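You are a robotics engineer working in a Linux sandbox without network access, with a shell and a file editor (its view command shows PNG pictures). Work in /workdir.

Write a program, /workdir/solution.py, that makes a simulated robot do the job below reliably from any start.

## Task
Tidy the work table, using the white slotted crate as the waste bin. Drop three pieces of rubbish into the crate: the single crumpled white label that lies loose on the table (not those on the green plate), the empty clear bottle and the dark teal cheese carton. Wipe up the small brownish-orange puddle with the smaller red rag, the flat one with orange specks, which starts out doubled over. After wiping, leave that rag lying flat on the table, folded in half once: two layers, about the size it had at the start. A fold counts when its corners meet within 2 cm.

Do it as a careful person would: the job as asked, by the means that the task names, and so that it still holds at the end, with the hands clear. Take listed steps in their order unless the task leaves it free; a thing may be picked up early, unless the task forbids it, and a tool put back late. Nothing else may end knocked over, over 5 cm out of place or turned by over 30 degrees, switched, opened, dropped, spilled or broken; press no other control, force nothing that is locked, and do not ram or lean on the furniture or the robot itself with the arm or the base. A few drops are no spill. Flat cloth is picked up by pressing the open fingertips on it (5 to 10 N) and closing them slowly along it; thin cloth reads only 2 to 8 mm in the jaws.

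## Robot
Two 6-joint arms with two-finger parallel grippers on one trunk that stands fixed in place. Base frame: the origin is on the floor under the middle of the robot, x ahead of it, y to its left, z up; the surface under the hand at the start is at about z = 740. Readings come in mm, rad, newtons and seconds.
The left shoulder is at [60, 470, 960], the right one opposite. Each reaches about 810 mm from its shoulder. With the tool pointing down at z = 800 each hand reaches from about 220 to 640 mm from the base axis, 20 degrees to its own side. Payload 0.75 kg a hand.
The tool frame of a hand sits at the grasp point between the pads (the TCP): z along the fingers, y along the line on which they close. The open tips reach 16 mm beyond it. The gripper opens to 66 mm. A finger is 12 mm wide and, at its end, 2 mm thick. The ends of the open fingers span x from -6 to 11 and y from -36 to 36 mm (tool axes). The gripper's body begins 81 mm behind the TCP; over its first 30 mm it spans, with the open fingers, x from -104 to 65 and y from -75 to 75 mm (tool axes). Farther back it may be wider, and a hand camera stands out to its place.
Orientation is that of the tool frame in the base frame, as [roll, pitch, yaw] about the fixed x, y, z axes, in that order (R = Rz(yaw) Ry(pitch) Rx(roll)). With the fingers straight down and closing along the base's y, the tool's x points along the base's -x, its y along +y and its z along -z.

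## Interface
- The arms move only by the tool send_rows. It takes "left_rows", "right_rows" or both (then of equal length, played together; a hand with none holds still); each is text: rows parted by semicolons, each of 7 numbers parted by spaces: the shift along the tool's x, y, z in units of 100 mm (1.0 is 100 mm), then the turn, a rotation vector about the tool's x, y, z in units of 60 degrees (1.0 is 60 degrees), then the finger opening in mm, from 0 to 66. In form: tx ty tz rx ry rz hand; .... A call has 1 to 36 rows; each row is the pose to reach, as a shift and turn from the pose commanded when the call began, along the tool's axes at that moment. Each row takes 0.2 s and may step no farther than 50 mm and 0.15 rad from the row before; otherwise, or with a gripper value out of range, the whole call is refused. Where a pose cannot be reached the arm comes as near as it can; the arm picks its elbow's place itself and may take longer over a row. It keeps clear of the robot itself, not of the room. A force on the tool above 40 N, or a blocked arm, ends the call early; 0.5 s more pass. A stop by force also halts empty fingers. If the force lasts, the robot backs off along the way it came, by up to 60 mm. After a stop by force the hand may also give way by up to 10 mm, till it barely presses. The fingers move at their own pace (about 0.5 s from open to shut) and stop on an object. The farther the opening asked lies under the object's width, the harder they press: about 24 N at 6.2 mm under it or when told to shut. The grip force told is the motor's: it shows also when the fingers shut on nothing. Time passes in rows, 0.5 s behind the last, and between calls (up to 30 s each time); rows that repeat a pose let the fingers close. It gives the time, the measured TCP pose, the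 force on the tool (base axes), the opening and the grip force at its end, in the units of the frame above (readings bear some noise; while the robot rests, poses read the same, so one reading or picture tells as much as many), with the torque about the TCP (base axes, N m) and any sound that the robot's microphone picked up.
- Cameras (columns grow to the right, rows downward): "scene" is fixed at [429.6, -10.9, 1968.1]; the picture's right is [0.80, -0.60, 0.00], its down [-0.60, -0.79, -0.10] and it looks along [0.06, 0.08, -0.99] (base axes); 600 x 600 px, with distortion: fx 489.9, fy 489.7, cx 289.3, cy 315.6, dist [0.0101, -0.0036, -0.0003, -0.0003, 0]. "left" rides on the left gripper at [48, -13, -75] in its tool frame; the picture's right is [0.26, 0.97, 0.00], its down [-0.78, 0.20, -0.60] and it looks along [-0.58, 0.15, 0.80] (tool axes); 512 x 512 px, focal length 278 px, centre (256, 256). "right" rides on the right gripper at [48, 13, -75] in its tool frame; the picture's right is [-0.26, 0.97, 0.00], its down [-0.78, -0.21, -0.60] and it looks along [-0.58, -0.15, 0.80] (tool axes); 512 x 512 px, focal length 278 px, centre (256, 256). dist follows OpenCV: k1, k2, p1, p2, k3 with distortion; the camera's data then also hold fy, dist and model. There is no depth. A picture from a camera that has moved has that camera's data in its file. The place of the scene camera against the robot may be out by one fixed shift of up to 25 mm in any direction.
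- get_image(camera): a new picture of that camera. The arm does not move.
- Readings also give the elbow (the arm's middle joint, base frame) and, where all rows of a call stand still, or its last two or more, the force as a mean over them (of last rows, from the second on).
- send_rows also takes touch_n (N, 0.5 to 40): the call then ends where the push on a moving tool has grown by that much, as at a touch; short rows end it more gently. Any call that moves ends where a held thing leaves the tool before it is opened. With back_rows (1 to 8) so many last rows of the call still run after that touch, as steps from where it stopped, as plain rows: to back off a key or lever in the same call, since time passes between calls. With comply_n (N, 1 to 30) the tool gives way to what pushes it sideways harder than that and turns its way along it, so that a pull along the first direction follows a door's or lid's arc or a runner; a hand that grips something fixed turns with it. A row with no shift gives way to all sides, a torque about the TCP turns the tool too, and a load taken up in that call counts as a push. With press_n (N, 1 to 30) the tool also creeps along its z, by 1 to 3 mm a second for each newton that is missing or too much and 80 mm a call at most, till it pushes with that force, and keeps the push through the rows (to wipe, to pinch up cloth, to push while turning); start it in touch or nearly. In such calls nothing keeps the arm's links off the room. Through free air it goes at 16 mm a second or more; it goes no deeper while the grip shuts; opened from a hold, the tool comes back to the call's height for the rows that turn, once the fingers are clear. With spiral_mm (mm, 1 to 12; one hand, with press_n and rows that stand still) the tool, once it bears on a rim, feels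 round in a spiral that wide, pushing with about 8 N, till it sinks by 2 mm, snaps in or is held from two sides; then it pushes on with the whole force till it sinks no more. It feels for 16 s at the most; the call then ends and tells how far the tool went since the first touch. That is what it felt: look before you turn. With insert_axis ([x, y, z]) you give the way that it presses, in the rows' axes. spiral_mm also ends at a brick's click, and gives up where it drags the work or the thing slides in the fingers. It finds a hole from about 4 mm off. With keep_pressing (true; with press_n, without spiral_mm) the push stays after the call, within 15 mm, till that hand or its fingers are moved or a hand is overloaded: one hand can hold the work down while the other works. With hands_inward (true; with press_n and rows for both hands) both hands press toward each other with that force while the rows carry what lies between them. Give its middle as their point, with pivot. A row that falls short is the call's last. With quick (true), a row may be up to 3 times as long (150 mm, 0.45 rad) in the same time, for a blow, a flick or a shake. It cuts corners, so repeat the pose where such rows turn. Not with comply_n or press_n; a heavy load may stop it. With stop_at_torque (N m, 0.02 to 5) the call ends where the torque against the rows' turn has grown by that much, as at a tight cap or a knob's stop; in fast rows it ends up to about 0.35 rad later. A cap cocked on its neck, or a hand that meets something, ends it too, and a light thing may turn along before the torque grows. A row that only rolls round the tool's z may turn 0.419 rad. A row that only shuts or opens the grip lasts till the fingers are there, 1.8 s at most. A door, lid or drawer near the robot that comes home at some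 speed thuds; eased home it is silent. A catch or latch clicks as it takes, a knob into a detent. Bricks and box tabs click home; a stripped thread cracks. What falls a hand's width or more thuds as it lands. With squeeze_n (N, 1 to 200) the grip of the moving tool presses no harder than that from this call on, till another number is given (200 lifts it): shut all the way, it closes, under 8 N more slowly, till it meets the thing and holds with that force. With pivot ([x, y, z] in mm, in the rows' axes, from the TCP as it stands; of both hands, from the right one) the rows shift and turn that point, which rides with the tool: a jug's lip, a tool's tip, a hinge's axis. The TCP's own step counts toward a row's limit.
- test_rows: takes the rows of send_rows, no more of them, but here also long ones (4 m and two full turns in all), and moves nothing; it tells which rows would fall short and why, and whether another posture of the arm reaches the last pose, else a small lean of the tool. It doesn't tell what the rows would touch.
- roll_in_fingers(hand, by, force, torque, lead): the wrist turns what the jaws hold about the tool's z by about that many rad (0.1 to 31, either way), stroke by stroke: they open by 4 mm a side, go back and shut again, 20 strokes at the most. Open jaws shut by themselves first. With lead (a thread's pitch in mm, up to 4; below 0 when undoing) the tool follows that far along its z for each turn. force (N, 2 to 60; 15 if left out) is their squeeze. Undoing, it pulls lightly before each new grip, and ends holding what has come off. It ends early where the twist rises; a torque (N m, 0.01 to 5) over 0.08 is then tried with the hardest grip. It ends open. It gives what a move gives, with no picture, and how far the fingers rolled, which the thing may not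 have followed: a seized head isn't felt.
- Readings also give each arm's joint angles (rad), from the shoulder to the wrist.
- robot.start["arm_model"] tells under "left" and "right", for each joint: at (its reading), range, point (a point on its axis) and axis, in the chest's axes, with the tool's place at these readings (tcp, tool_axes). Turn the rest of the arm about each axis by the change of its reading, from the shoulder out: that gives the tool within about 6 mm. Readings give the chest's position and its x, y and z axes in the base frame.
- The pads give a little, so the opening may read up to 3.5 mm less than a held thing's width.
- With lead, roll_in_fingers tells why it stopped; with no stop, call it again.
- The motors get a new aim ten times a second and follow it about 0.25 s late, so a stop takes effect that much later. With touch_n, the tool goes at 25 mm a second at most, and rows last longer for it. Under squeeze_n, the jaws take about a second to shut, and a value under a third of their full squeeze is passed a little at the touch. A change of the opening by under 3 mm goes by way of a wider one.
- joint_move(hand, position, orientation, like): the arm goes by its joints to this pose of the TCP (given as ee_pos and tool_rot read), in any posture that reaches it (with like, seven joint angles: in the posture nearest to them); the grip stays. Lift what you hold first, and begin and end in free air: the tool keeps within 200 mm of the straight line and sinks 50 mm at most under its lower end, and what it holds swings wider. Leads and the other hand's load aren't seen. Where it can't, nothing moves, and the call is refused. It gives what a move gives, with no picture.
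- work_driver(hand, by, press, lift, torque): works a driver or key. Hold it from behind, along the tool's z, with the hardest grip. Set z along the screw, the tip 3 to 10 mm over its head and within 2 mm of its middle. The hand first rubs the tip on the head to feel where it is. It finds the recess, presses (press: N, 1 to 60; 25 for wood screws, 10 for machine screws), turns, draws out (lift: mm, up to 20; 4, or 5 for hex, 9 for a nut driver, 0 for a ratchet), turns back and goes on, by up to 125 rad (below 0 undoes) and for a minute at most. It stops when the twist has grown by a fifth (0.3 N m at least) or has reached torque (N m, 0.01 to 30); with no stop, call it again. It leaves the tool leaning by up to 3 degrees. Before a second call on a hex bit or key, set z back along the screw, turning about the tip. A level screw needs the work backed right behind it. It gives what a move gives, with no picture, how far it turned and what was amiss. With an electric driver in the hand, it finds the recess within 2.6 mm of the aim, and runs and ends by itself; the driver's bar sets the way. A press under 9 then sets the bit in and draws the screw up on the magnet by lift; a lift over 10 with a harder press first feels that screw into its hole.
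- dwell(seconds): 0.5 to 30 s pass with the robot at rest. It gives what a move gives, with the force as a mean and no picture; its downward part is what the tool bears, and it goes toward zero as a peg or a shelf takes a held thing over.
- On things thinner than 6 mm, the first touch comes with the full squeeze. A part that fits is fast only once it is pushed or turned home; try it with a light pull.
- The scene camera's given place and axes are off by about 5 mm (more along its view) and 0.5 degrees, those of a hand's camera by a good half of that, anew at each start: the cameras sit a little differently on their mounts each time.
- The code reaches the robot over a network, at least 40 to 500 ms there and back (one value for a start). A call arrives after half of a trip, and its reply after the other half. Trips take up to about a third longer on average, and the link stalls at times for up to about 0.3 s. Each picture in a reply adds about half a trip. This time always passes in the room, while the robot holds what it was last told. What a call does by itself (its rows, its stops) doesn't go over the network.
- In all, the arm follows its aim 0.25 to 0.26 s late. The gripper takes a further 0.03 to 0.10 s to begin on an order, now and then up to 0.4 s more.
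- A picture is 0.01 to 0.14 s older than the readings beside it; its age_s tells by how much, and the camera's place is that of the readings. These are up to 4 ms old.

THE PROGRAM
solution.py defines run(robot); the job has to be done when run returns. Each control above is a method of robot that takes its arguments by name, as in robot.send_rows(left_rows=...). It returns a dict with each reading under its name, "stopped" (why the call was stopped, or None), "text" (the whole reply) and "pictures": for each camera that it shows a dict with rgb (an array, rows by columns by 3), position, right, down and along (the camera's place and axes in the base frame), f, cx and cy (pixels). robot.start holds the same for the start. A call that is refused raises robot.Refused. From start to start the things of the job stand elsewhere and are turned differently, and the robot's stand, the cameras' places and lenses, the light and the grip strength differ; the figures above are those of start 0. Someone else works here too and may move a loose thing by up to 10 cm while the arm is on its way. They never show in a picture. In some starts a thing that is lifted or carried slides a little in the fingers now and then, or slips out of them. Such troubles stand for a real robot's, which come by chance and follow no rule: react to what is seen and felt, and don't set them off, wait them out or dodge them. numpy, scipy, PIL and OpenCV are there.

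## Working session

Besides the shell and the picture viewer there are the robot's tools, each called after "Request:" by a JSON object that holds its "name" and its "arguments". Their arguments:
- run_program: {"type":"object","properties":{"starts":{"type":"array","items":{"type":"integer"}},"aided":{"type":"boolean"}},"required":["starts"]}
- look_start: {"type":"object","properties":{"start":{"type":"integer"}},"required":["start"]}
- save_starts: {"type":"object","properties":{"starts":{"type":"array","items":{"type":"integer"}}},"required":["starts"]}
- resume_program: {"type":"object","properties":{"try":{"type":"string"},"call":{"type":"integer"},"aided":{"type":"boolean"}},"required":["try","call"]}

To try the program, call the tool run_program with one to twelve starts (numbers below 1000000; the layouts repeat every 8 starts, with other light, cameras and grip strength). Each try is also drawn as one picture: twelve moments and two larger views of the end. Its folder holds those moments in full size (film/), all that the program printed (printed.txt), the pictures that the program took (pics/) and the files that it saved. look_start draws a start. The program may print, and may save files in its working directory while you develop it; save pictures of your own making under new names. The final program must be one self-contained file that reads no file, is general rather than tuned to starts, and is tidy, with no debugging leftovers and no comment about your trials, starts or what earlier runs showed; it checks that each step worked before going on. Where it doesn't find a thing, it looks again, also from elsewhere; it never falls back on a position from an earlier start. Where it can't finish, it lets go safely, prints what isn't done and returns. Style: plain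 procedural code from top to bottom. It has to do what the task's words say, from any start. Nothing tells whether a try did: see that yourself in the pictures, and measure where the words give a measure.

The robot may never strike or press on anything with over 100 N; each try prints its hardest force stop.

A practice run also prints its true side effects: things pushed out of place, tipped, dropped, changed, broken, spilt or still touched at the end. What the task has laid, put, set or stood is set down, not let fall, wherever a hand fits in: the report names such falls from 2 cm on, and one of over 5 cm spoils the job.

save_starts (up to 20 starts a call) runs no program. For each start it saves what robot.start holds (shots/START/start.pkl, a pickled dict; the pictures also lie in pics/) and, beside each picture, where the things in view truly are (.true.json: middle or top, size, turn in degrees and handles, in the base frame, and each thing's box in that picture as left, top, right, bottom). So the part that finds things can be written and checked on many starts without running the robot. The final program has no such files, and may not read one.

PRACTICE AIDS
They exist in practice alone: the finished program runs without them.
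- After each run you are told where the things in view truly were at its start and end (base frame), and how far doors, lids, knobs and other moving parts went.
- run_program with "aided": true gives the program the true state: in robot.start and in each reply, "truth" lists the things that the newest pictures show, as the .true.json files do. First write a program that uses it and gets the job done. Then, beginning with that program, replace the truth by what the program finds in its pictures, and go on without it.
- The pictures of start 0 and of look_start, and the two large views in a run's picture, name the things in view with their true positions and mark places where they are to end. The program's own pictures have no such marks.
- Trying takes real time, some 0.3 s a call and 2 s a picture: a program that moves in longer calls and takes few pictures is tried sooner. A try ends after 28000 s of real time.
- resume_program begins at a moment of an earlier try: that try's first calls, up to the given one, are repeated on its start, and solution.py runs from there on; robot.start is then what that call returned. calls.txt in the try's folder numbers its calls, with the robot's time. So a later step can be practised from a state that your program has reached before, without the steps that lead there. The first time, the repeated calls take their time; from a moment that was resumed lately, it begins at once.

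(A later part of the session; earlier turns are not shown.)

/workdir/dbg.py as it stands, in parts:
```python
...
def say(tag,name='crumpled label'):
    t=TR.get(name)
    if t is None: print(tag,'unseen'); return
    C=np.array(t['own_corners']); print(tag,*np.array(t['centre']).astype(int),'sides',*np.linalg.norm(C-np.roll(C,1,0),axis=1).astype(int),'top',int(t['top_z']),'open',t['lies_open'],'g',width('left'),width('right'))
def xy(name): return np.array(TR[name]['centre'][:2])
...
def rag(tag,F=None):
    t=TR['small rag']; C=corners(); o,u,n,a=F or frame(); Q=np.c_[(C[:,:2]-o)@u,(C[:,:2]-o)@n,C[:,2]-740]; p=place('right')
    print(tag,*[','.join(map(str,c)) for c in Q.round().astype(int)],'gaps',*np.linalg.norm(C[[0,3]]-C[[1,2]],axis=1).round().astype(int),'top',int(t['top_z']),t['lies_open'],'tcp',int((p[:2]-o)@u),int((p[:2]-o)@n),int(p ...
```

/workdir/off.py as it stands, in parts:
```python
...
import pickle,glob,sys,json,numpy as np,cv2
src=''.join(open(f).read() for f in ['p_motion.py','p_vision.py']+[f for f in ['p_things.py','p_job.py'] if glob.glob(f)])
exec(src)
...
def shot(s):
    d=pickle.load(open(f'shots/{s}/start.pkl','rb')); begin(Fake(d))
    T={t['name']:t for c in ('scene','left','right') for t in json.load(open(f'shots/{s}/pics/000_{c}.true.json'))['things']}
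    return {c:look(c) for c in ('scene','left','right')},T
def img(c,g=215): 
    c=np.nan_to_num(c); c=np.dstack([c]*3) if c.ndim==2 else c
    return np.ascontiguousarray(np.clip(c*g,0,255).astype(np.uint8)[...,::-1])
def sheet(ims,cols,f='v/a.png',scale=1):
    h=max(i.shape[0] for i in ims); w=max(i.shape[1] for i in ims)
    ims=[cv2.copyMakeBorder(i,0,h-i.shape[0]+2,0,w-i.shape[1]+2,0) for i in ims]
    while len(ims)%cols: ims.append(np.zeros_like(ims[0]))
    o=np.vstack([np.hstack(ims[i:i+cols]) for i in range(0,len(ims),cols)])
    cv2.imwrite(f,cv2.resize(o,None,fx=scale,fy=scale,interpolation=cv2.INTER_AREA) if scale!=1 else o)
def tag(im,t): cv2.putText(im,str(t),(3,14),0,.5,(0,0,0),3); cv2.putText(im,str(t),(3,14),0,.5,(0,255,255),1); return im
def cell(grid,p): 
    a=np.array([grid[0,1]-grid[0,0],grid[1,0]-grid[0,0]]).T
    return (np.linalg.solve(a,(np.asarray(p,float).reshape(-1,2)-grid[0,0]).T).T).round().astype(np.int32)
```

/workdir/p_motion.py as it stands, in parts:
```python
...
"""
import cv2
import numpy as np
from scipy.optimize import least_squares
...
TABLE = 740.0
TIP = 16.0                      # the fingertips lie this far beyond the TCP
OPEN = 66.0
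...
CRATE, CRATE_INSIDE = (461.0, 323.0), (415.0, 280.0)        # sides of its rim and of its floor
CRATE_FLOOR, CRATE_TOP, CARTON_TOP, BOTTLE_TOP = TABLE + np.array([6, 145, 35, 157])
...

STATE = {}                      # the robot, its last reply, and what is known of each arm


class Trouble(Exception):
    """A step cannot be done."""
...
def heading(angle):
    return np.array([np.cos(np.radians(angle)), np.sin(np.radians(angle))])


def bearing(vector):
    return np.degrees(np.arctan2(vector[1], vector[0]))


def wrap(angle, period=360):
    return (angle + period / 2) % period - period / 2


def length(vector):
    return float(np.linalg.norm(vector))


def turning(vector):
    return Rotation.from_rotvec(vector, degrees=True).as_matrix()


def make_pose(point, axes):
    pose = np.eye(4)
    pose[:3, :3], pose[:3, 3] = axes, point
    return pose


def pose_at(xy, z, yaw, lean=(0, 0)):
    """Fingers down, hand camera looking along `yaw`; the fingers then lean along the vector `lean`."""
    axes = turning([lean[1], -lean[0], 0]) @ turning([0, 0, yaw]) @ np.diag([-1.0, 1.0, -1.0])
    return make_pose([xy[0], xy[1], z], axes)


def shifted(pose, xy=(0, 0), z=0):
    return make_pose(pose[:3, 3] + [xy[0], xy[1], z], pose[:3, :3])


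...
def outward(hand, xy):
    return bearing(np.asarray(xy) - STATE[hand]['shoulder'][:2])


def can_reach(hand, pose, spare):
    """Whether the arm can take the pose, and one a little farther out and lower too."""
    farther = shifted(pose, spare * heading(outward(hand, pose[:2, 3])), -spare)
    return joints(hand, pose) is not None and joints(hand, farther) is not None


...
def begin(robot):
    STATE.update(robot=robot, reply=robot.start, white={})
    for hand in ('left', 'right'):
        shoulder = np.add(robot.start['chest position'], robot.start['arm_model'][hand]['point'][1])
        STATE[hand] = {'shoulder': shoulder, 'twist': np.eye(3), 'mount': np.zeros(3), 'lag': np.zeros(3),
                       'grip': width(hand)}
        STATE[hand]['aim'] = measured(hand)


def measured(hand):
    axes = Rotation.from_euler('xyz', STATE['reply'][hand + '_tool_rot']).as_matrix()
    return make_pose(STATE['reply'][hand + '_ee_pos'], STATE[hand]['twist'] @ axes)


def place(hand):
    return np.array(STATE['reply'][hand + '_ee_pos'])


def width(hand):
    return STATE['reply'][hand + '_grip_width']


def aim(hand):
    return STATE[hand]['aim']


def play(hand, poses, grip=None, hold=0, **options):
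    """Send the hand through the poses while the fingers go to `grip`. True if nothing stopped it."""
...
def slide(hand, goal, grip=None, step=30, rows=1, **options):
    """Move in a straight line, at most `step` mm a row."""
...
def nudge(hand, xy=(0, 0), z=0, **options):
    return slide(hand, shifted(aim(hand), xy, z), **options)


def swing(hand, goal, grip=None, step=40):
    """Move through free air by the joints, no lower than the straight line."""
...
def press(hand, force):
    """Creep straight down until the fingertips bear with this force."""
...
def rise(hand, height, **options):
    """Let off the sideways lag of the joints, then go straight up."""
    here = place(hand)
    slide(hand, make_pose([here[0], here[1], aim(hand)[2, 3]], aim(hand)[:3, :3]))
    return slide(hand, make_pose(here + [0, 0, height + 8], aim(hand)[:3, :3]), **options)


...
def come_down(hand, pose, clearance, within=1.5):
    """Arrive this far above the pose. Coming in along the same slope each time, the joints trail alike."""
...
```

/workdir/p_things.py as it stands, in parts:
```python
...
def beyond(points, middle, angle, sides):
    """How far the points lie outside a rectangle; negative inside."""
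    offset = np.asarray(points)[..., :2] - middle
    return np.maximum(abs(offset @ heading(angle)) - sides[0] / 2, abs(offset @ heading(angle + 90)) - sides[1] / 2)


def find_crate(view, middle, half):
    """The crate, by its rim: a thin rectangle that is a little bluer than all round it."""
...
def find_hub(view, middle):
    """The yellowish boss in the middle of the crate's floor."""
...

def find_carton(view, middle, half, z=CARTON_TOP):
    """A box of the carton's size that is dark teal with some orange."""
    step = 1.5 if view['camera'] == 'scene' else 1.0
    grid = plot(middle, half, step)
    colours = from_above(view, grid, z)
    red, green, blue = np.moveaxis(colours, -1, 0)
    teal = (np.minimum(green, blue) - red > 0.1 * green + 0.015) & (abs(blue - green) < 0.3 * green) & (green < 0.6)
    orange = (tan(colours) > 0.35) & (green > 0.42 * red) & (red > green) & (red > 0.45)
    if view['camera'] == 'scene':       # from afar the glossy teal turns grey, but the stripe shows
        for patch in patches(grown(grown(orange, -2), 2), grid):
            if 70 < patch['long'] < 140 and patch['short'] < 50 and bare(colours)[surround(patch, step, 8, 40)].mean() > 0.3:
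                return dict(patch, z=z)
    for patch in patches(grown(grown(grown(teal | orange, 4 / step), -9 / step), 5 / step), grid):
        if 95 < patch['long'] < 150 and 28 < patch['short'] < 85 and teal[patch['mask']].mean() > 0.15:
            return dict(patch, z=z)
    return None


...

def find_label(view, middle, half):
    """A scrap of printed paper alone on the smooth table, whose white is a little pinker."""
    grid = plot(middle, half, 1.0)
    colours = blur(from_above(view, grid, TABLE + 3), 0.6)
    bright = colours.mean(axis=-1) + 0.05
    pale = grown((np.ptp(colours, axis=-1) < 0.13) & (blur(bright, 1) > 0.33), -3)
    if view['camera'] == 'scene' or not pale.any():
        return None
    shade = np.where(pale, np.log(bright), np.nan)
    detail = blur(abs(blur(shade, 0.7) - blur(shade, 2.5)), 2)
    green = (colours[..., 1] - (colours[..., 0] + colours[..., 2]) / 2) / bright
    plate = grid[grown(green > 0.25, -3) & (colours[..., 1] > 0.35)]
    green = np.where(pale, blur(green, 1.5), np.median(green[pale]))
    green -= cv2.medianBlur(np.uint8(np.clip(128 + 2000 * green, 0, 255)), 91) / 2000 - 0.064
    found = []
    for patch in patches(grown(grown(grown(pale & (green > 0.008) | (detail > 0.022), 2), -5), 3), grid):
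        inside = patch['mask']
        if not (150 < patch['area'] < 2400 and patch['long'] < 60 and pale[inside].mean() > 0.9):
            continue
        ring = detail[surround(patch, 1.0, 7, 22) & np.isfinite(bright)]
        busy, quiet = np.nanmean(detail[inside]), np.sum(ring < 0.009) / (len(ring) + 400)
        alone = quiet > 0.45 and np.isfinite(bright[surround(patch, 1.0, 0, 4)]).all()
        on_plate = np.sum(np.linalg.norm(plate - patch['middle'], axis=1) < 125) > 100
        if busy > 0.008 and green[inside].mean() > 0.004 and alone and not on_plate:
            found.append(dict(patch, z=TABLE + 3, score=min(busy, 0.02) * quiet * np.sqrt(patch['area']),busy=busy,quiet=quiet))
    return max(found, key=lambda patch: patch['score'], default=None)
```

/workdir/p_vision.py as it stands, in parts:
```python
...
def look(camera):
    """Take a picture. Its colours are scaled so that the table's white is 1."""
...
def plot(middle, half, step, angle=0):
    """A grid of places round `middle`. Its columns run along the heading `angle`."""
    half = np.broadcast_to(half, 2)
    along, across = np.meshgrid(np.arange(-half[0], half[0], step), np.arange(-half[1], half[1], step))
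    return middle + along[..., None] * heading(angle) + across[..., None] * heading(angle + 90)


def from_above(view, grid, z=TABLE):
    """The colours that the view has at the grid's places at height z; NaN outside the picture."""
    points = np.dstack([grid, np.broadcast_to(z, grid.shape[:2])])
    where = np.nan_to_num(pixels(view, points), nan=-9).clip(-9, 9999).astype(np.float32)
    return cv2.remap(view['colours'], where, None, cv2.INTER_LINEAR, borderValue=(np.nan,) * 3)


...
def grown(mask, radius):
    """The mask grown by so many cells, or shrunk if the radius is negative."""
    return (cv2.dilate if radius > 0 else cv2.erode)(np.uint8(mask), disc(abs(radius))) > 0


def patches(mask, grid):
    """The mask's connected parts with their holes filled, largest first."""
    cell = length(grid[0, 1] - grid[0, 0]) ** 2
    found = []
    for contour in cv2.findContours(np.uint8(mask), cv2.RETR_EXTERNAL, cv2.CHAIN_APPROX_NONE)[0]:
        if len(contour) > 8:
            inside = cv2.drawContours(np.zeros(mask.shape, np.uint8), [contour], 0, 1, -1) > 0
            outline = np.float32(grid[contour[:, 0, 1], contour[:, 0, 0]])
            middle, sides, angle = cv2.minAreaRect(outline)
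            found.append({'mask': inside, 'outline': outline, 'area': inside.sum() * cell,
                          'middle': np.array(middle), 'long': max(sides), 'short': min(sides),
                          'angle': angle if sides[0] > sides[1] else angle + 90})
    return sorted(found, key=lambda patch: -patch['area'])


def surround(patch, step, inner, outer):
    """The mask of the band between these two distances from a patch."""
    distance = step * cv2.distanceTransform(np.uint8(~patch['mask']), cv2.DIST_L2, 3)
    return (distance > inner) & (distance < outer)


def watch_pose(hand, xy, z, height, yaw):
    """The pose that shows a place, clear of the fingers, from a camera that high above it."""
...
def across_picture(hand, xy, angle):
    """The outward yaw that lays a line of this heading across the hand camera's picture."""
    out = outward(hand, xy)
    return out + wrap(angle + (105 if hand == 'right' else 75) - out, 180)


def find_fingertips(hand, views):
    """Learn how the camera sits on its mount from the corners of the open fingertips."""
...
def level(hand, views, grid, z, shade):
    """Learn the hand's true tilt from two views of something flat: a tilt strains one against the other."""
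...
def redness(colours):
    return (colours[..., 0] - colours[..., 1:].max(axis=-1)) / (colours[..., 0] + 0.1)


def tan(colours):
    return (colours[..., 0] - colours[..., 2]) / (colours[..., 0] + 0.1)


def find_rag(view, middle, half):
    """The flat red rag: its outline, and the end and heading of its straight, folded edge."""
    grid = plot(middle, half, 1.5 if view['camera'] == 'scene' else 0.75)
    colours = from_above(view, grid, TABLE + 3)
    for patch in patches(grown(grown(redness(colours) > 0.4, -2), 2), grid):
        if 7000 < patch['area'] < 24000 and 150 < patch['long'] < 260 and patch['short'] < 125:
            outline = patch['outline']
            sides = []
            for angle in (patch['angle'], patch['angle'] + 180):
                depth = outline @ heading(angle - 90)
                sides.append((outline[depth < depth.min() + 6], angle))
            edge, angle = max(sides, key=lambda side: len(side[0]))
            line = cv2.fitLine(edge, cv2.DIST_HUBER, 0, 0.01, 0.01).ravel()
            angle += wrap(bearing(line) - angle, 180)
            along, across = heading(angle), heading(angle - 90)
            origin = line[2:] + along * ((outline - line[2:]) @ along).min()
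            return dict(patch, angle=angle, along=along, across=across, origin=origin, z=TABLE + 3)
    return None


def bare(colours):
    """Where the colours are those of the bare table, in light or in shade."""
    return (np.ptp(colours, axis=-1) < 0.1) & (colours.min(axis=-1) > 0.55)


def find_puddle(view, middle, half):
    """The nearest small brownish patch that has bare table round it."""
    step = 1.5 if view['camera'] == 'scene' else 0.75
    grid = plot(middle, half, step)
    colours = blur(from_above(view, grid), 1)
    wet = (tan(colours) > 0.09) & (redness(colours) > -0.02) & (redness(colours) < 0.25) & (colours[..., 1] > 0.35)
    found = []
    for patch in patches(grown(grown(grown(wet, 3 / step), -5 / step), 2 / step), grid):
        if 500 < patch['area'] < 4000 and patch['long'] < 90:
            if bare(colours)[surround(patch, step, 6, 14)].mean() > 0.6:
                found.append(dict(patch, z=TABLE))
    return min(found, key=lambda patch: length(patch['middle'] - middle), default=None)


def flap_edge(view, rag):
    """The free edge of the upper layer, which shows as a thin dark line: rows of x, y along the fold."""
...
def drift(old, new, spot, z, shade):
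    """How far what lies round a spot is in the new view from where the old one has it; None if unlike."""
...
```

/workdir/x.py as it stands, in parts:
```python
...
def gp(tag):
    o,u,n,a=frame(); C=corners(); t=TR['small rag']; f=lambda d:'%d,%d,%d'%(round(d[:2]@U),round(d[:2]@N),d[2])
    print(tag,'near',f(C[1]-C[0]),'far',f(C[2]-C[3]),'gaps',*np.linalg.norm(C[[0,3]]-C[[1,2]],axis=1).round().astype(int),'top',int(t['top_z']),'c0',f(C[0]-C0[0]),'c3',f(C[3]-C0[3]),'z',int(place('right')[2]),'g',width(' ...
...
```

```bash
cd /workdir; python - <<'E'
s=open('p_things.py').read()
a=s.index("def find_carton"); b=s.index("def find_label")
s=s[:a]+'''def find_carton(view, middle, half):
    """Boxes of the carton's size that are dark teal with some orange."""
    step = 1.5 if view['camera'] == 'scene' else 1.0
    grid = plot(middle, half, step)
    colours = from_above(view, grid, CARTON_TOP)
    red, green, blue = np.moveaxis(colours, -1, 0)
    teal = (np.minimum(green, blue) - red > 0.1 * green + 0.015) & (abs(blue - green) < 0.3 * green) & (green < 0.6)
    orange = (tan(colours) > 0.35) & (green > 0.42 * red) & (red > green) & (red > 0.45)
    found = [patch for patch in patches(grown(grown(grown(teal | orange, 4 / step), -9 / step), 5 / step), grid)
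             if 95 < patch['long'] < 150 and 28 < patch['short'] < 85 and teal[patch['mask']].mean() > 0.15]
    if view['camera'] == 'scene':       # from afar the glossy teal turns grey, but the stripe shows
        found += [patch for patch in patches(grown(grown(orange, -2), 2), grid)
                  if 70 < patch['long'] < 140 and patch['short'] < 50
                  and bare(colours)[surround(patch, step, 8, 40)].mean() > 0.3]
    return [dict(patch, z=CARTON_TOP) for patch in found]


def find_bottle(view, middle, half):
    """The round black caps of upright bottles that have no coloured drink in them."""
    step = 1.5 if view['camera'] == 'scene' else 0.75
    grid = plot(middle, half, step)
    colours = from_above(view, grid, BOTTLE_TOP - 5)
    found = []
    for limit in (0.3, 0.42, 0.52):
        black = (colours.max(axis=-1) < limit) & (np.ptp(colours, axis=-1) < 0.06)
        for patch in patches(grown(grown(black, -7 / step), 7 / step), grid):
            if patch['short'] < 28 or patch['long'] > 46 or np.isnan(colours[surround(patch, step, 0, 3)]).any():
                continue
            body = np.concatenate([from_above(view, plot(patch['middle'], 16, 4), TABLE + z) for z in (15, 45, 75)])
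            near = np.r_[body[body.max(axis=-1) > limit], colours[surround(patch, step, 1, 5)][::6]]
            if np.mean(np.ptp(near, axis=-1) > 0.17) < 0.3 and black[surround(patch, step, 8, 30)].mean() < 0.1:
                found.append(dict(patch, z=BOTTLE_TOP))
    return found


'''+s[b:]
s=s.replace("    return max(found, key=lambda patch: patch['score'], default=None)","    return sorted(found, key=lambda patch: -patch['score'])")
s=s.replace("""    if view['camera'] == 'scene' or not pale.any():
        return None""","""    if view['camera'] == 'scene' or not pale.any():
        return []""")
s=s.replace("and patch['long'] < 60 and pale","and patch['long'] < 60 and patch['short'] > 11 and pale")
s=s.replace(",busy=busy,quiet=quiet","")
s=s.replace('"""A scrap of printed paper alone','"""Scraps of printed paper that lie alone')
open('p_things.py','w').write(s)
s=open('p_vision.py').read()
s=s.replace('''            return dict(patch, angle=angle, along=along, across=across, origin=origin, z=TABLE + 3)
    return None''','''            found.append(dict(patch, angle=angle, along=along, across=across, origin=origin, z=TABLE + 3))
    return sorted(found, key=lambda rag: rag['area'])''')
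s=s.replace("    for patch in patches(grown(grown(redness(colours) > 0.4","    found = []\n    for patch in patches(grown(grown(redness(colours) > 0.4")
s=s.replace("    return min(found, key=lambda patch: length(patch['middle'] - middle), default=None)","    return sorted(found, key=lambda patch: length(patch['middle'] - middle))")
s=s.replace('"""The nearest small brownish patch that has bare table round it."""','"""Small brownish patches that have bare table round them, nearest first."""')
s=s.replace('"""The flat red rag: its outline,','"""Flat red rags, smallest first: the outline,').replace("heading of its straight, folded edge","heading of the straight, folded edge")
open('p_vision.py','w').write(s)
E
cat > p_job.py <<'E'


# ---------------------------------------------------------------- searching

def travel(hand, goal, grip=None):
    """Go to a pose through free air."""
    if goal is None:
        raise Trouble('the place is out of reach')
    if not any(swing(hand, goal, grip) for _ in range(3)):
        raise Trouble(f'the {hand} arm is held up')


def park(hand):
    side = 1 if hand == 'left' else -1
    travel(hand, pose_at([310, 540 * side], 1020, 15 * side))


def watch(hand, xy, z, height, angle=None):
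    """Look at a place from above, with a line of heading `angle` across the picture."""
    yaw = outward(hand, xy) if angle is None else across_picture(hand, xy, angle)
    pose = watch_pose(hand, xy, z, height, yaw)
    if pose is None:
        pose = watch_pose(hand, xy, z, height, outward(hand, xy))
    travel(hand, pose, OPEN)
    return look(hand)


def wide_views(hand):
    """The scene camera's view with the arm out of the way, then the hand's views from across the table."""
    park(hand)
    yield look('scene')
    side = 1 if hand == 'left' else -1
    for x, y in ((300, 240), (300, -20), (420, -20), (420, 240), (540, 240), (520, 20), (220, 150), (380, 480)):
        yield watch(hand, np.array([x, y * side]), TABLE, 385, 90)


def off_crate(things):
    crate = KNOWN.get('crate')
    return [thing for thing in things if not crate or beyond(thing['middle'], crate['middle'], crate['angle'], CRATE) > 0]


def seek(hand, finder, hint=None):
    """Find a thing on the table and look at it from straight above; None if it is nowhere."""
    tried = []
    for view in itertools.chain([None] if hint else [], wide_views(hand)):
        for guess in [hint] if view is None else off_crate(finder(view, WORK_MIDDLE, WORK_HALF)):
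            if any(length(guess['middle'] - spot) < 20 for spot in tried):
                continue
            for _ in range(3):
                height = max(TABLE + 295 - guess['z'], 215)
                angle = guess['angle'] if guess['long'] > 65 else None
                if watch_pose(hand, guess['middle'], guess['z'], height, outward(hand, guess['middle'])) is None:
                    break
                close = watch(hand, guess['middle'], guess['z'], height, angle)
                found = off_crate(finder(close, guess['middle'], 130 + guess['long'] / 2))
                if not found:
                    break
                if length(found[0]['middle'] - guess['middle']) < 30:
                    return dict(found[0], view=close)
                guess = found[0]
            if view is not None:
                tried.append(guess['middle'])
    return None


def calibrate(hand, thing, half, z, shade):
    """Learn the camera's mount and the hand's tilt from two views of a flat thing."""
    height = TABLE + 300 - thing['z'] if thing['z'] < TABLE + 10 else 250
    views = [watch(hand, thing['middle'] + offset * heading(thing['angle']), thing['z'], height, thing['angle'])
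             for offset in (-55, 55)]
    find_fingertips(hand, views)
    return level(hand, views, plot(thing['middle'], half, 0.5, thing['angle']), z, shade)


def locate_crate():
    """Find the crate's rim, then make sure of its middle from close by."""
    for view in wide_views('left'):
        crate = find_crate(view, CRATE_AREA_MIDDLE, CRATE_AREA_HALF)
        if crate and watch_pose('left', crate['middle'], CRATE_FLOOR, 360, outward('left', crate['middle'])) is not None:
            hub = find_hub(watch('left', crate['middle'], CRATE_FLOOR, 360), crate['middle'])
            if hub is not None:
                KNOWN['crate'] = dict(crate, middle=hub, in_scene=crate if view['camera'] == 'scene' else None)
                return
    raise Trouble('the crate was not found')


def crate_has_moved():
    """Whether the scene camera shows the crate elsewhere than before; if so, follow it."""
    crate = KNOWN['crate']
    old = crate['in_scene']
    new = old and find_crate(look('scene'), old['middle'], 130)
    if not new or new['score'] < 0.6 * old['score']:
        return False
    shift = new['middle'] - old['middle']
    if length(shift) < 14 and abs(wrap(new['angle'] - old['angle'], 180)) < 5:
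        return False
    crate.update(middle=crate['middle'] + shift, angle=new['angle'], in_scene=new)
    KNOWN['binned'] = [(spot + shift, radius) for spot, radius in KNOWN['binned']]
    return True


# ---------------------------------------------------------------- room for the hand

def fence(middle, angle, sides, heights, margin):
    """Points round a rectangle at these heights: rows of x, y, z and the distance to keep."""
    corners = [middle + (a * sides[0] * heading(angle) + b * sides[1] * heading(angle + 90)) / 2
               for a, b in ((1, 1), (-1, 1), (-1, -1), (1, -1), (1, 1))]
    ring = np.concatenate([np.linspace(a, b, int(length(b - a) / 10) + 2) for a, b in zip(corners, corners[1:])])
    return np.concatenate([np.c_[ring, np.tile([z, margin], (len(ring), 1))] for z in heights])


def column(xy, top, margin):
    return np.array([[*xy, z, margin] for z in np.arange(top, TABLE, -15)])


def crate_walls(margin):
    crate = KNOWN['crate']
    return np.concatenate([fence(crate['middle'], crate['angle'], sides, heights, margin) for sides, heights in (
        (CRATE, [CRATE_TOP]), (np.subtract(CRATE, 28), [CRATE_TOP, CRATE_TOP - 35]),
        (np.add(CRATE_INSIDE, 8), [CRATE_TOP - 70, CRATE_TOP - 110]))])


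def obstacles(but):
    """What the hand has to keep clear of while it takes one thing."""
    parts = [np.array([[STAND_EDGE, y, z, 15] for y in range(-600, 600, 20) for z in (770, 800, 833)])]
    if 'crate' in KNOWN:
        parts.append(crate_walls(20))
    if but != 'carton' and KNOWN.get('carton'):
        parts.append(fence(KNOWN['carton']['middle'], KNOWN['carton']['angle'], CARTON, [CARTON_TOP, TABLE + 15], 7))
    if but != 'bottle' and KNOWN.get('bottle'):
        parts += [column(KNOWN['bottle']['middle'], BOTTLE_TOP - 17, 17 + 18),
                  column(KNOWN['bottle']['middle'], BOTTLE_TOP - 55, 25 + 18)]
    return np.concatenate(parts)


def clearance(pose, opening, points, load=None):
    """The room that the gripper, and what it holds, has beyond the distance to keep from the points."""
    half = opening / 2
    boxes = [((-8, -half - 5, -10), (11, half + 5, TIP)), ((-22, -half - 24, -45), (18, half + 24, -10)),
             ((-40, -half - 42, -75), (27, half + 42, -45)), ((-104, -75, -111), (65, 75, -75)),
             ((-22, -24, -230), (20, 24, -111))]
    if load is not None:
        boxes.append((load.min(axis=0), load.max(axis=0)))
    low, high = np.array(boxes).transpose(1, 0, 2)[:, :, None]
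    local = (points[:, :3] - pose[:3, 3]) @ pose[:3, :3]
    return (np.maximum(low - local, local - high).max(axis=2) - points[:, 3]).min()


def best_grip(hand, name, point, depth, choices):
    """Of the choices (yaw, opening, cost), the most upright grip that is in reach and has room."""
    points = obstacles(name)
    points = points[np.argsort(np.linalg.norm(points[:, :2] - point[:2], axis=1))[:400]]
    options = [(cost + abs(lean) + 4 * abs(roll), yaw, opening, lean, roll) for yaw, opening, cost in choices
               for lean in range(-36, 37, 4) for roll in (0, -6, 6, -12, 12)]
    best = (np.inf, None, None)
    for cost, yaw, opening, lean, roll in sorted(options):
        if cost >= best[0]:
            break
        pose = pose_at(point, point[2], yaw, lean * heading(yaw) + roll * heading(yaw + 90))
        pose[:3, 3] -= depth * pose[:3, 2]
        room = clearance(pose, opening, points)
        cost -= 4 * min(room, 0)
        if room > -12 and cost < best[0] and all(can_reach(hand, shifted(pose, z=up), 10) for up in (0, 100)):
            best = (cost, pose, opening)
    if best[1] is None:
        raise Trouble(f'there is no room to take the {name}')
    return best[1:]


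def raised(hand, pose, angle):
    """The pose with the whole arm swung up about the shoulder."""
    shoulder = STATE[hand]['shoulder']
    turn = turning(np.r_[angle * heading(outward(hand, pose[:2, 3]) - 90), 0])
    return make_pose(shoulder + turn @ (pose[:3, 3] - shoulder), turn @ pose[:3, :3])


def lowest(pose, load):
    return pose[2, 3] + (load @ pose[2, :3]).min()


def pose_in_crate(hand, load, gaps):
    """A pose that holds the load low over the crate's floor, clear of the walls and of what lies there."""
    crate = KNOWN['crate']
    points = np.concatenate([crate_walls(0)] + [column(spot, CRATE_TOP, radius) for spot, radius in KNOWN['binned']])
    spots = plot(crate['middle'], np.divide(CRATE, 2) - 75, 14, crate['angle']).reshape(-1, 2)
    for gap, needed in gaps:
        best = (-np.inf, None)
        for spot in spots:
            yaw = outward(hand, spot)
            for lean in range(0, 55, 3):
                pose = pose_at(spot, 0, yaw, lean * heading(yaw))
                pose = shifted(pose, z=CRATE_FLOOR + gap - lowest(pose, load))
                if can_reach(hand, pose, 3):
                    room = min(clearance(raised(hand, pose, up), 50, points, load) for up in (0, 5, 10))
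                    score = min(room, 35) - 0.2 * lean
                    if room > needed and score > best[0]:
                        best = (score, pose)
                    break
        if best[1] is not None:
            return best[1]
    raise Trouble('the crate is out of reach')


# ---------------------------------------------------------------- taking and binning

def holds(hand):
    return 0.6 < width(hand) < OPEN - 3


def go_above(hand, pose, height, grip=None):
    """Go to a place over the pose, passing above all that stands on the table."""
    over = shifted(pose, z=max(height, SAFE - pose[2, 3]))
    travel(hand, over if can_reach(hand, over, 0) else raised(hand, shifted(pose, z=40), 13), grip)


def go_clear(hand, load=None):
    """Lift the hand, and its load, above all that stands on the table."""
    rise(hand, 25, step=12)
    pose = aim(hand)
    tips = np.array([[0, 0, TIP]]) if load is None else load
    while lowest(pose, tips) < SAFE - TIP:
        higher = shifted(pose, z=20)
        pose = higher if can_reach(hand, higher, 4) else raised(hand, pose, 2)
    return slide(hand, pose, step=25)


def shut(hand, force):
    """Close the fingertips slowly along what they press on."""
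    for _ in range(4):
        if nudge(hand, grip=0, rows=8, hold=3, press_n=force):
            return
        STATE[hand]['grip'] = width(hand)
        press(hand, force)


def shift_of(finder, hand, thing):
    """How far the thing is from where it was seen, by a look from close by; None if it has gone."""
    shifts = [found['middle'] - thing['middle'] for found in finder(look(hand), thing['middle'], 90)]
    return next((shift for shift in shifts if length(shift) < 35), None)


def box_points(pose, middle, angle, sides, top):
    """The corners of a thing that stands on the table, in the axes of the hand that grips it."""
    corners = fence(middle, angle, sides, [TABLE, top], 0)[:, :3]
    return (corners - pose[:3, 3]) @ pose[:3, :3]


def take_label(hand, label):
    """Press the open fingertips down on either side of the label and pinch it up."""
    choices = []
    for yaw in label['angle'] + np.arange(0, 360, 15):
        span = np.ptp(label['outline'] @ heading(yaw + 90))
        choices.append((yaw, np.clip(span + 10, 40, 62), 0.6 * max(0, span - 42)))
    pose, opening = best_grip(hand, 'label', np.r_[label['middle'], TABLE], TIP, choices)
    go_above(hand, pose, 120, OPEN)
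    come_down(hand, pose, 55, 5)
    shift = shift_of(find_label, hand, label)
    if shift is None:
        return None
    nudge(hand, grip=opening, z=30)
    if not come_down(hand, shifted(pose, shift), 24, 2.5):
        return None
    press(hand, 6)
    if place(hand)[2] > pose[2, 3] + 14:
        return None
    shut(hand, 6)
    return np.array([[x, y, z] for x in (-20, 20) for y in (-10, 10) for z in (0, TIP)]) * [0.6, 1, 1]


def take_bottle(hand, bottle):
    """Grip the bottle by its cap."""
    out = outward(hand, bottle['middle'])
    choices = [(out + turn, OPEN, abs(turn) / 10) for turn in range(-90, 91, 30)]
    pose, _ = best_grip(hand, 'bottle', np.r_[bottle['middle'], BOTTLE_TOP - 12], 0, choices)
    go_above(hand, pose, 110, OPEN)
    come_down(hand, pose, 62, 5)
    shift = shift_of(find_bottle, hand, bottle)
    if shift is None:
        return None
    pose = shifted(pose, shift)
    if not (come_down(hand, pose, 32, 3) and lower(hand, pose)):
        return None
    nudge(hand, grip=0, rows=5, hold=3)
    return box_points(measured(hand), bottle['middle'] + shift, out, (50, 50), BOTTLE_TOP)


def take_carton(hand, carton):
    """Grip the carton across its width."""
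    out = outward(hand, carton['middle'])
    choices = [(yaw, OPEN, abs(wrap(yaw - out)) / 20) for yaw in (carton['angle'], carton['angle'] + 180)]
    pose, _ = best_grip(hand, 'carton', np.r_[carton['middle'], TABLE + 9], TIP, choices)
    go_above(hand, pose, 140, OPEN)
    come_down(hand, pose, 58, 4)
    shift = drift(carton['view'], look(hand), carton['middle'], CARTON_TOP, lambda colours: tan(colours).clip(-0.2, 0.6))
    if shift is None:
        return None
    pose = shifted(pose, shift)
    if not (come_down(hand, pose, 42, 1.5) and lower(hand, pose)):
        return None
    nudge(hand, grip=0, rows=4, hold=3)
    return box_points(measured(hand), carton['middle'] + shift, carton['angle'], CARTON, CARTON_TOP)


def lower(hand, pose):
    """Go straight down to the pose's height. False if the fingers land on something."""
    for _ in range(3):
        miss = pose[2, 3] - place(hand)[2]
        if miss > -4:
            return True
        if not nudge(hand, z=miss, step=10) or aim(hand)[2, 3] < place(hand)[2] - 26:
            break
    return place(hand)[2] < pose[2, 3] + 7


def put_in_crate(hand, name, load):
    """Carry the load over the crate, lower it and let go. False if it is lost on the way."""
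    light = name == 'label'
    gaps = ((0, -14), (20, -5), (60, 5), (160, 5)) if light else ((25, 22), (60, 18), (100, 14), (165, 5))
    for _ in range(3):
        pose = pose_in_crate(hand, load, gaps)
        path = [shifted(pose, z=16 if light else 0)]
        while lowest(path[0], load) < SAFE - TIP:
            path.insert(0, raised(hand, path[0], 1.5))
        travel(hand, path[0])
        if not holds(hand):
            return False
        if not crate_has_moved():
            break
    play(hand, path)
    if light and holds(hand):
        press(hand, 3)
    lost = not holds(hand)
    STATE[hand]['grip'] = min(width(hand), 56)
    nudge(hand, grip=30 if light else OPEN, rows=8, hold=1)
    nudge(hand, grip=48 if light else OPEN, rows=3)
    KNOWN['binned'].append((pose[:2, 3] + (pose[:3, :3] @ load.mean(axis=0))[:2], 45))
    for _ in range(2):
        slide(hand, path[max(0, len(path) - 2)], step=10)
        if play(hand, path[::-1]):
            break
    return not lost


def bin_rubbish(name, finder, take):
    hand = 'left'
    for attempt in range(6):
        thing = KNOWN[name] = seek(hand, finder, KNOWN.get(name))
        if thing is None:
            raise Trouble(f'the {name} was not found')
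        load = take(hand, thing)
        if load is None:
            go_clear(hand)
            continue
        go_clear(hand, load)
        if holds(hand) and put_in_crate(hand, name, load):
            KNOWN[name] = None
            return
    raise Trouble(f'the {name} could not be carried to the crate')


def survey():
    """Set up the left hand's camera, and find the crate and the things round the label."""
    carton = seek('left', find_carton)
    if carton:
        calibrate('left', carton, np.divide(CARTON, 2) + 4, CARTON_TOP, lambda colours: tan(colours).clip(-0.2, 0.6))
    KNOWN['carton'] = seek('left', find_carton, carton)
    locate_crate()
    KNOWN['bottle'] = seek('left', find_bottle)
E
python - <<'E'
s=open('/workdir/p_motion.py').read()
s=s.replace("import cv2\n","import itertools\n\nimport cv2\n")
s=s.replace("DOWN = ","CARTON = (122.0, 58.0)\nSAFE = 955.0                    # a hand at this height passes over all on the table\nSTAND_EDGE = 188.0              # the robot's own stand overhangs the table this far\nWORK_MIDDLE, WORK_HALF = np.array([430.0, 90.0]), (270, 440)\nCRATE_AREA_MIDDLE, CRATE_AREA_HALF = np.array([650.0, 200.0]), (260, 420)\nDOWN = ",1)
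s=s.replace("known of each arm\n","known of each arm\nKNOWN = {}                      # where the things are\n")
s=s.replace("    STATE.update(robot=robot, reply=robot.start, white={})\n","    STATE.update(robot=robot, reply=robot.start, white={})\n    KNOWN.clear()\n    KNOWN['binned'] = []\n")
open('/workdir/p_motion.py','w').write(s)
E
cat > t1.py <<'E'
from off import *
import time
def show(P):
    z=P[:3,2]; return 'xyz',P[:3,3].round(),'lean',round(np.degrees(np.arccos(-z[2]))),'az',round(bearing(z)),'yaw',round(bearing(-P[:2,0]))
for s in range(8):
    V,T=shot(s); t=time.time(); c=lambda n:np.array(T[n]['centre'][:2])
    KNOWN.update(crate=dict(middle=c('slotted crate'),angle=T['slotted crate']['yaw']+90),carton=dict(middle=c('cheese carton'),angle=-90),bottle=dict(middle=c('empty bottle')))
    out=fence(c('crumpled label'),-6,(46,40),[0],0)[:,:2]; ch=[]
    for yaw in -6+np.arange(0,360,15):
        span=np.ptp(out@heading(yaw+90)); ch.append((yaw,np.clip(span+10,40,62),.6*max(0,span-42)))
    P,o=best_grip('left','label',np.r_[c('crumpled label'),TABLE],TIP,ch); print(s,'label',*show(P),round(o),'room',round(clearance(P,o,obstacles('label'))))
    B,_=best_grip('left','bottle',np.r_[c('empty bottle'),885],0,[(outward('left',c('empty bottle')),66,0)]); KNOWN['bottle']=None
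    C,_=best_grip('left','carton',np.r_[c('cheese carton'),749],TIP,[(-90,66,0)])
    for n,load in(('l',np.array([[x,y,z] for x in(-12,12) for y in(-10,10) for z in(0,TIP)])),('b',box_points(B,c('empty bottle'),outward('left',c('empty bottle')),(50,50),897)),('c',box_points(C,c('cheese carton'),-90,CARTON,775))):
        gaps=((0,-14),(20,-5),(60,5),(160,5)) if n=='l' else ((25,22),(60,18),(100,14),(165,5))
        Q=pose_in_crate('left',load,gaps); print('   ',n,*show(Q)[:4],'gap',round(lowest(Q,load)-746),'room',round(clearance(Q,50,crate_walls(0),load)),end=';')
        KNOWN['binned'].append((Q[:2,3]+(Q[:3,:3]@load.mean(0))[:2],45))
    print(round(time.time()-t))
E
python t1.py
```

```text
0 label xyz [357. 198. 756.] lean 12 az 39 yaw -141 62 room -6
    l xyz [767. 402. 766.] lean 39 gap 0 room 0;    b xyz [698. 282. 914.] lean 24 gap 25 room 38;    c xyz [711. 408. 961.] lean 27 gap 165 room 32;4
1 label xyz [357. 257. 754.] lean 28 az -66 yaw 114 62 room 1
    l xyz [728. 308. 766.] lean 30 gap 0 room 28;    b xyz [629. 239. 953.] lean 15 gap 60 room 32;    c xyz [672. 350. 954.] lean 18 gap 165 room 48;4
2 label xyz [357. 256. 755.] lean 24 az -66 yaw 114 62 room -1
    l xyz [711. 258. 766.] lean 30 gap 0 room 35;    b xyz [597. 340. 916.] lean 0 gap 25 room 25;    c xyz [628. 186. 956.] lean 21 gap 165 room 33;4
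3 label xyz [357. 197. 755.] lean 16 az 39 yaw -141 62 room -7
    l xyz [655. 355. 763.] lean 6 gap 0 room 35;    b xyz [625. 260. 953.] lean 12 gap 60 room 20;    c xyz [752. 254. 973.] lean 48 gap 165 room 46;4
4 label xyz [360. 351. 756.] lean 4 az -81 yaw 99 62 room 1
    l xyz [630. 370. 762.] lean 0 gap 0 room 43;    b xyz [714. 328. 944.] lean 30 gap 60 room 44;    c xyz [784. 454. 905.] lean 42 gap 100 room 17;4
5 label xyz [360. 200. 756.] lean 0 az 0 yaw 84 56 room 4
    l xyz [770. 359. 766.] lean 45 gap 0 room 32;    b xyz [621. 340. 911.] lean 0 gap 25 room 30;    c xyz [772. 472. 904.] lean 39 gap 100 room 23;4
6 label xyz [357. 257. 754.] lean 28 az -66 yaw 114 62 room -2
    l xyz [770. 334. 766.] lean 48 gap 0 room 31;    b xyz [625. 366. 916.] lean 0 gap 25 room 36;    c xyz [777. 466. 904.] lean 39 gap 100 room 19;4
7 label xyz [359. 203. 756.] lean 12 az -66 yaw 114 62 room -1
    l xyz [772. 394. 766.] lean 45 gap 0 room 29;    b xyz [639. 430. 917.] lean 3 gap 25 room 30;    c xyz [744. 248. 905.] lean 42 gap 100 room 24;4
```

```bash
cd /workdir
cat > t1.py <<'E'
from off import *
ims=[]
for run in ('019_start5','019_start0','019_start3'):
    V=[(i,v,T) for i,v,T in views('runs/'+run,'right')]
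    find_fingertips('right',[V[1][1],V[2][1]]); r=find_rag(V[2][1],[380,0],250)[0]
    g=plot(r['origin']+107*r['along']+45*r['across'],[135,68],.5,r['angle']); level('right',[V[1][1],V[2][1]],g,743,lambda c:redness(c).clip(.25,1)-.25)
    W=[x for x in V if x[1]['tcp'][2]>900 and x[0]>15]
    for i,v,T in W:
        r=find_rag(v,[330,-180],250)[0]; g=plot(r['origin']+107*r['along']+50*r['across'],[125,62],.4,r['angle']); C=from_above(v,g,743)
        R=np.nan_to_num(C[...,0]); m=np.median(R[redness(C)>.5]); im=img(np.dstack([(R/m-.55)/.75]*3),255); im[~(redness(C)>.3)]=(120,60,0)
        c=np.array(T['small rag']['own_corners'])[:,:2]
        e=flap_edge(v,r)
        for p in cell(g,e[::12]): cv2.circle(im,tuple(p),1,(0,255,0),-1)
        for k,p in enumerate(cell(g,c)): cv2.circle(im,tuple(p),3,(0,0,255),-1); cv2.putText(im,str(k),tuple(p+5),0,.5,(0,255,255))
        ims.append(tag(im,(run,i)))
sheet(ims,2)
E
python t1.py
```

```text
(no output)
```

View /workdir/v/a.png

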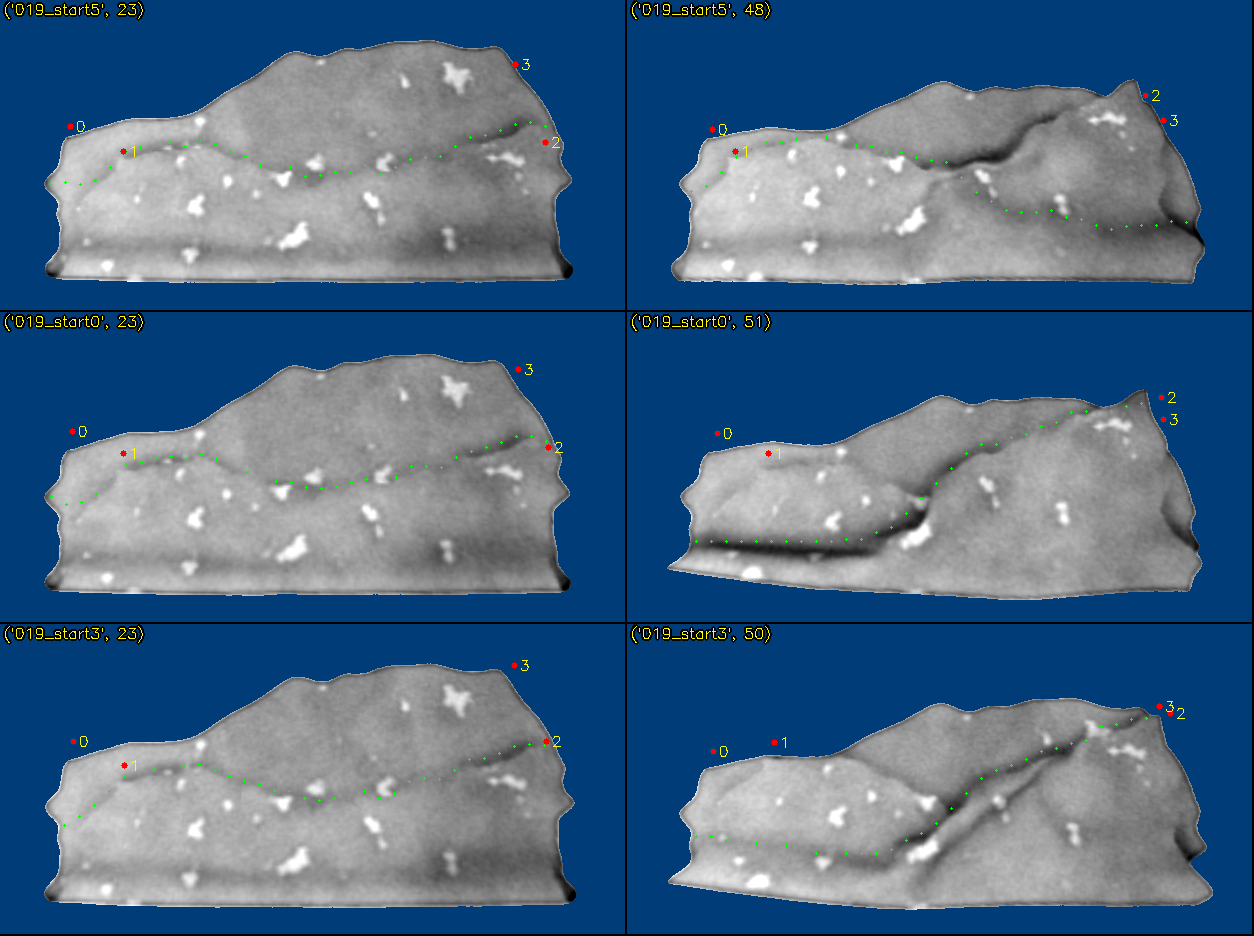

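```bash
cd /workdir; for s in 5 3 0; do tail -n +2 runs/019_start$s/printed.txt | cut -c1-130; echo; done; tail -1 runs/019_start5/calls.txt | cut -c1-150
```

```text
land [ 9.5 -5. ] [12.  -2.5] err [-0.9 -0.5] z 757.9
wiped 10,55,0 31,47,3 201,59,4 187,90,0 gaps 23 34 top 751 0.68 tcp 119 74 757 g 12.1 o 215 -141 a -10
seen 11,55,0 32,47,3 201,59,4 187,90,0 gaps 24 34 top 751 0.68 tcp 96 42 962 g 66.0 o 215 -140 a -12
land [ 8.5 -3.5] [ 8.5 -2.5] err [-3.2 -1. ] z 758.2
pinch near 24,0,3 far 5,-23,2 gaps 24 23 top 753 c0 1,-5,0 c3 0,4,0 z 758 g 1.5
lift near 25,1,3 far 2,-22,5 gaps 25 23 top 759 c0 1,-5,0 c3 0,4,0 z 769 g 1.5
-6,10 near 18,0,3 far -6,-8,4 gaps 19 11 top 759 c0 1,-5,0 c3 0,4,0 z 765 g 1.5
-12,20 near 13,1,3 far -13,4,3 gaps 13 14 top 763 c0 1,-5,0 c3 0,4,1 z 767 g 1.5
-16,22 near 10,1,3 far -17,7,3 gaps 11 18 top 765 c0 1,-5,0 c3 0,4,1 z 767 g 1.5
free near 11,-6,3 far -9,8,4 gaps 13 13 top 757 c0 1,-5,0 c3 0,4,0 z 816 g 20.5
end near 11,-6,3 far -9,8,4 gaps 13 13 top 757 c0 1,-5,0 c3 0,4,0 z 963 g 66.0

land [ 7.5 -7.5] [ 9.5 -4.5] err [-1.4 -0.4] z 760.8
wiped 10,55,0 30,48,3 200,59,4 188,90,0 gaps 22 34 top 751 0.69 tcp 120 73 759 g 30.2 o 221 -145 a -10
seen 11,55,0 31,46,3 200,60,4 187,90,0 gaps 23 33 top 751 0.67 tcp 96 38 960 g 66.1 o 221 -146 a -10
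land [ 3.5 -8. ] [ 4.5 -7. ] err [-2.  -0.7] z 759.5
pinch near 21,-6,3 far 12,-26,4 gaps 22 29 top 761 c0 0,-4,0 c3 -2,4,0 z 759 g 1.7
lift near 22,-3,3 far 10,-26,4 gaps 22 29 top 758 c0 0,-4,0 c3 -2,4,0 z 770 g 1.7
0,12 near 23,3,3 far 16,-22,4 gaps 23 28 top 763 c0 0,-4,0 c3 -2,4,0 z 765 g 1.7
0,24 near 25,2,4 far 18,-17,4 gaps 25 25 top 765 c0 0,-4,0 c3 -2,4,0 z 767 g 1.7
-8,24 near 24,4,4 far 7,-7,3 gaps 25 10 top 767 c0 0,-4,0 c3 -2,4,1 z 769 g 1.7
-14,26 near 24,7,3 far -1,-5,3 gaps 25 6 top 767 c0 0,-3,0 c3 -2,4,1 z 768 g 1.7
free near 24,7,4 far 5,-2,4 gaps 25 6 top 755 c0 0,-3,0 c3 -1,4,0 z 814 g 20.6
end near 24,7,4 far 5,-2,4 gaps 25 6 top 755 c0 0,-3,0 c3 -1,4,0 z 962 g 65.5

land [ 5. -5.] [ 7.  -2.5] err [-1.7 -0.3] z 758.5
wiped 10,55,0 31,47,3 201,60,4 188,90,0 gaps 23 33 top 751 0.68 tcp 115 72 758 g 29.7 o 215 -140 a -10
seen 10,55,0 31,48,3 201,59,4 187,90,0 gaps 22 34 top 751 0.68 tcp 96 37 962 g 66.0 o 216 -139 a -12
land [ 9.  -4.5] [11. -3.] err [-1.2 -0. ] z 758.8
pinch near 21,-8,3 far 17,-37,9 gaps 22 42 top 753 c0 1,-2,0 c3 -2,3,0 z 758 g 1.5
lift near 21,-8,3 far 17,-38,21 gaps 22 46 top 761 c0 1,-2,0 c3 -2,4,0 z 770 g 1.5
0,15 near 21,-6,3 far 17,-22,18 gaps 22 33 top 759 c0 1,-2,0 c3 -2,4,0 z 767 g 1.5
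0,28 near 22,-6,4 far 15,-10,18 gaps 23 25 top 764 c0 1,-2,0 c3 -2,4,0 z 767 g 1.5
-8,30 near 21,-5,4 far 8,-7,18 gaps 22 21 top 761 c0 1,-2,0 c3 -2,4,0 z 767 g 1.5
-8,36 near 22,-4,4 far 7,-2,18 gaps 22 19 top 763 c0 1,-2,0 c3 -2,4,0 z 767 g 1.5
free near 22,-4,4 far -2,9,7 gaps 22 11 top 761 c0 1,-2,0 c3 -2,4,0 z 813 g 21.0
end near 22,-4,4 far -2,9,7 gaps 22 11 top 761 c0 1,-2,0 c3 -2,4,0 z 963 g 66.0

48 68.2 s get_image
```

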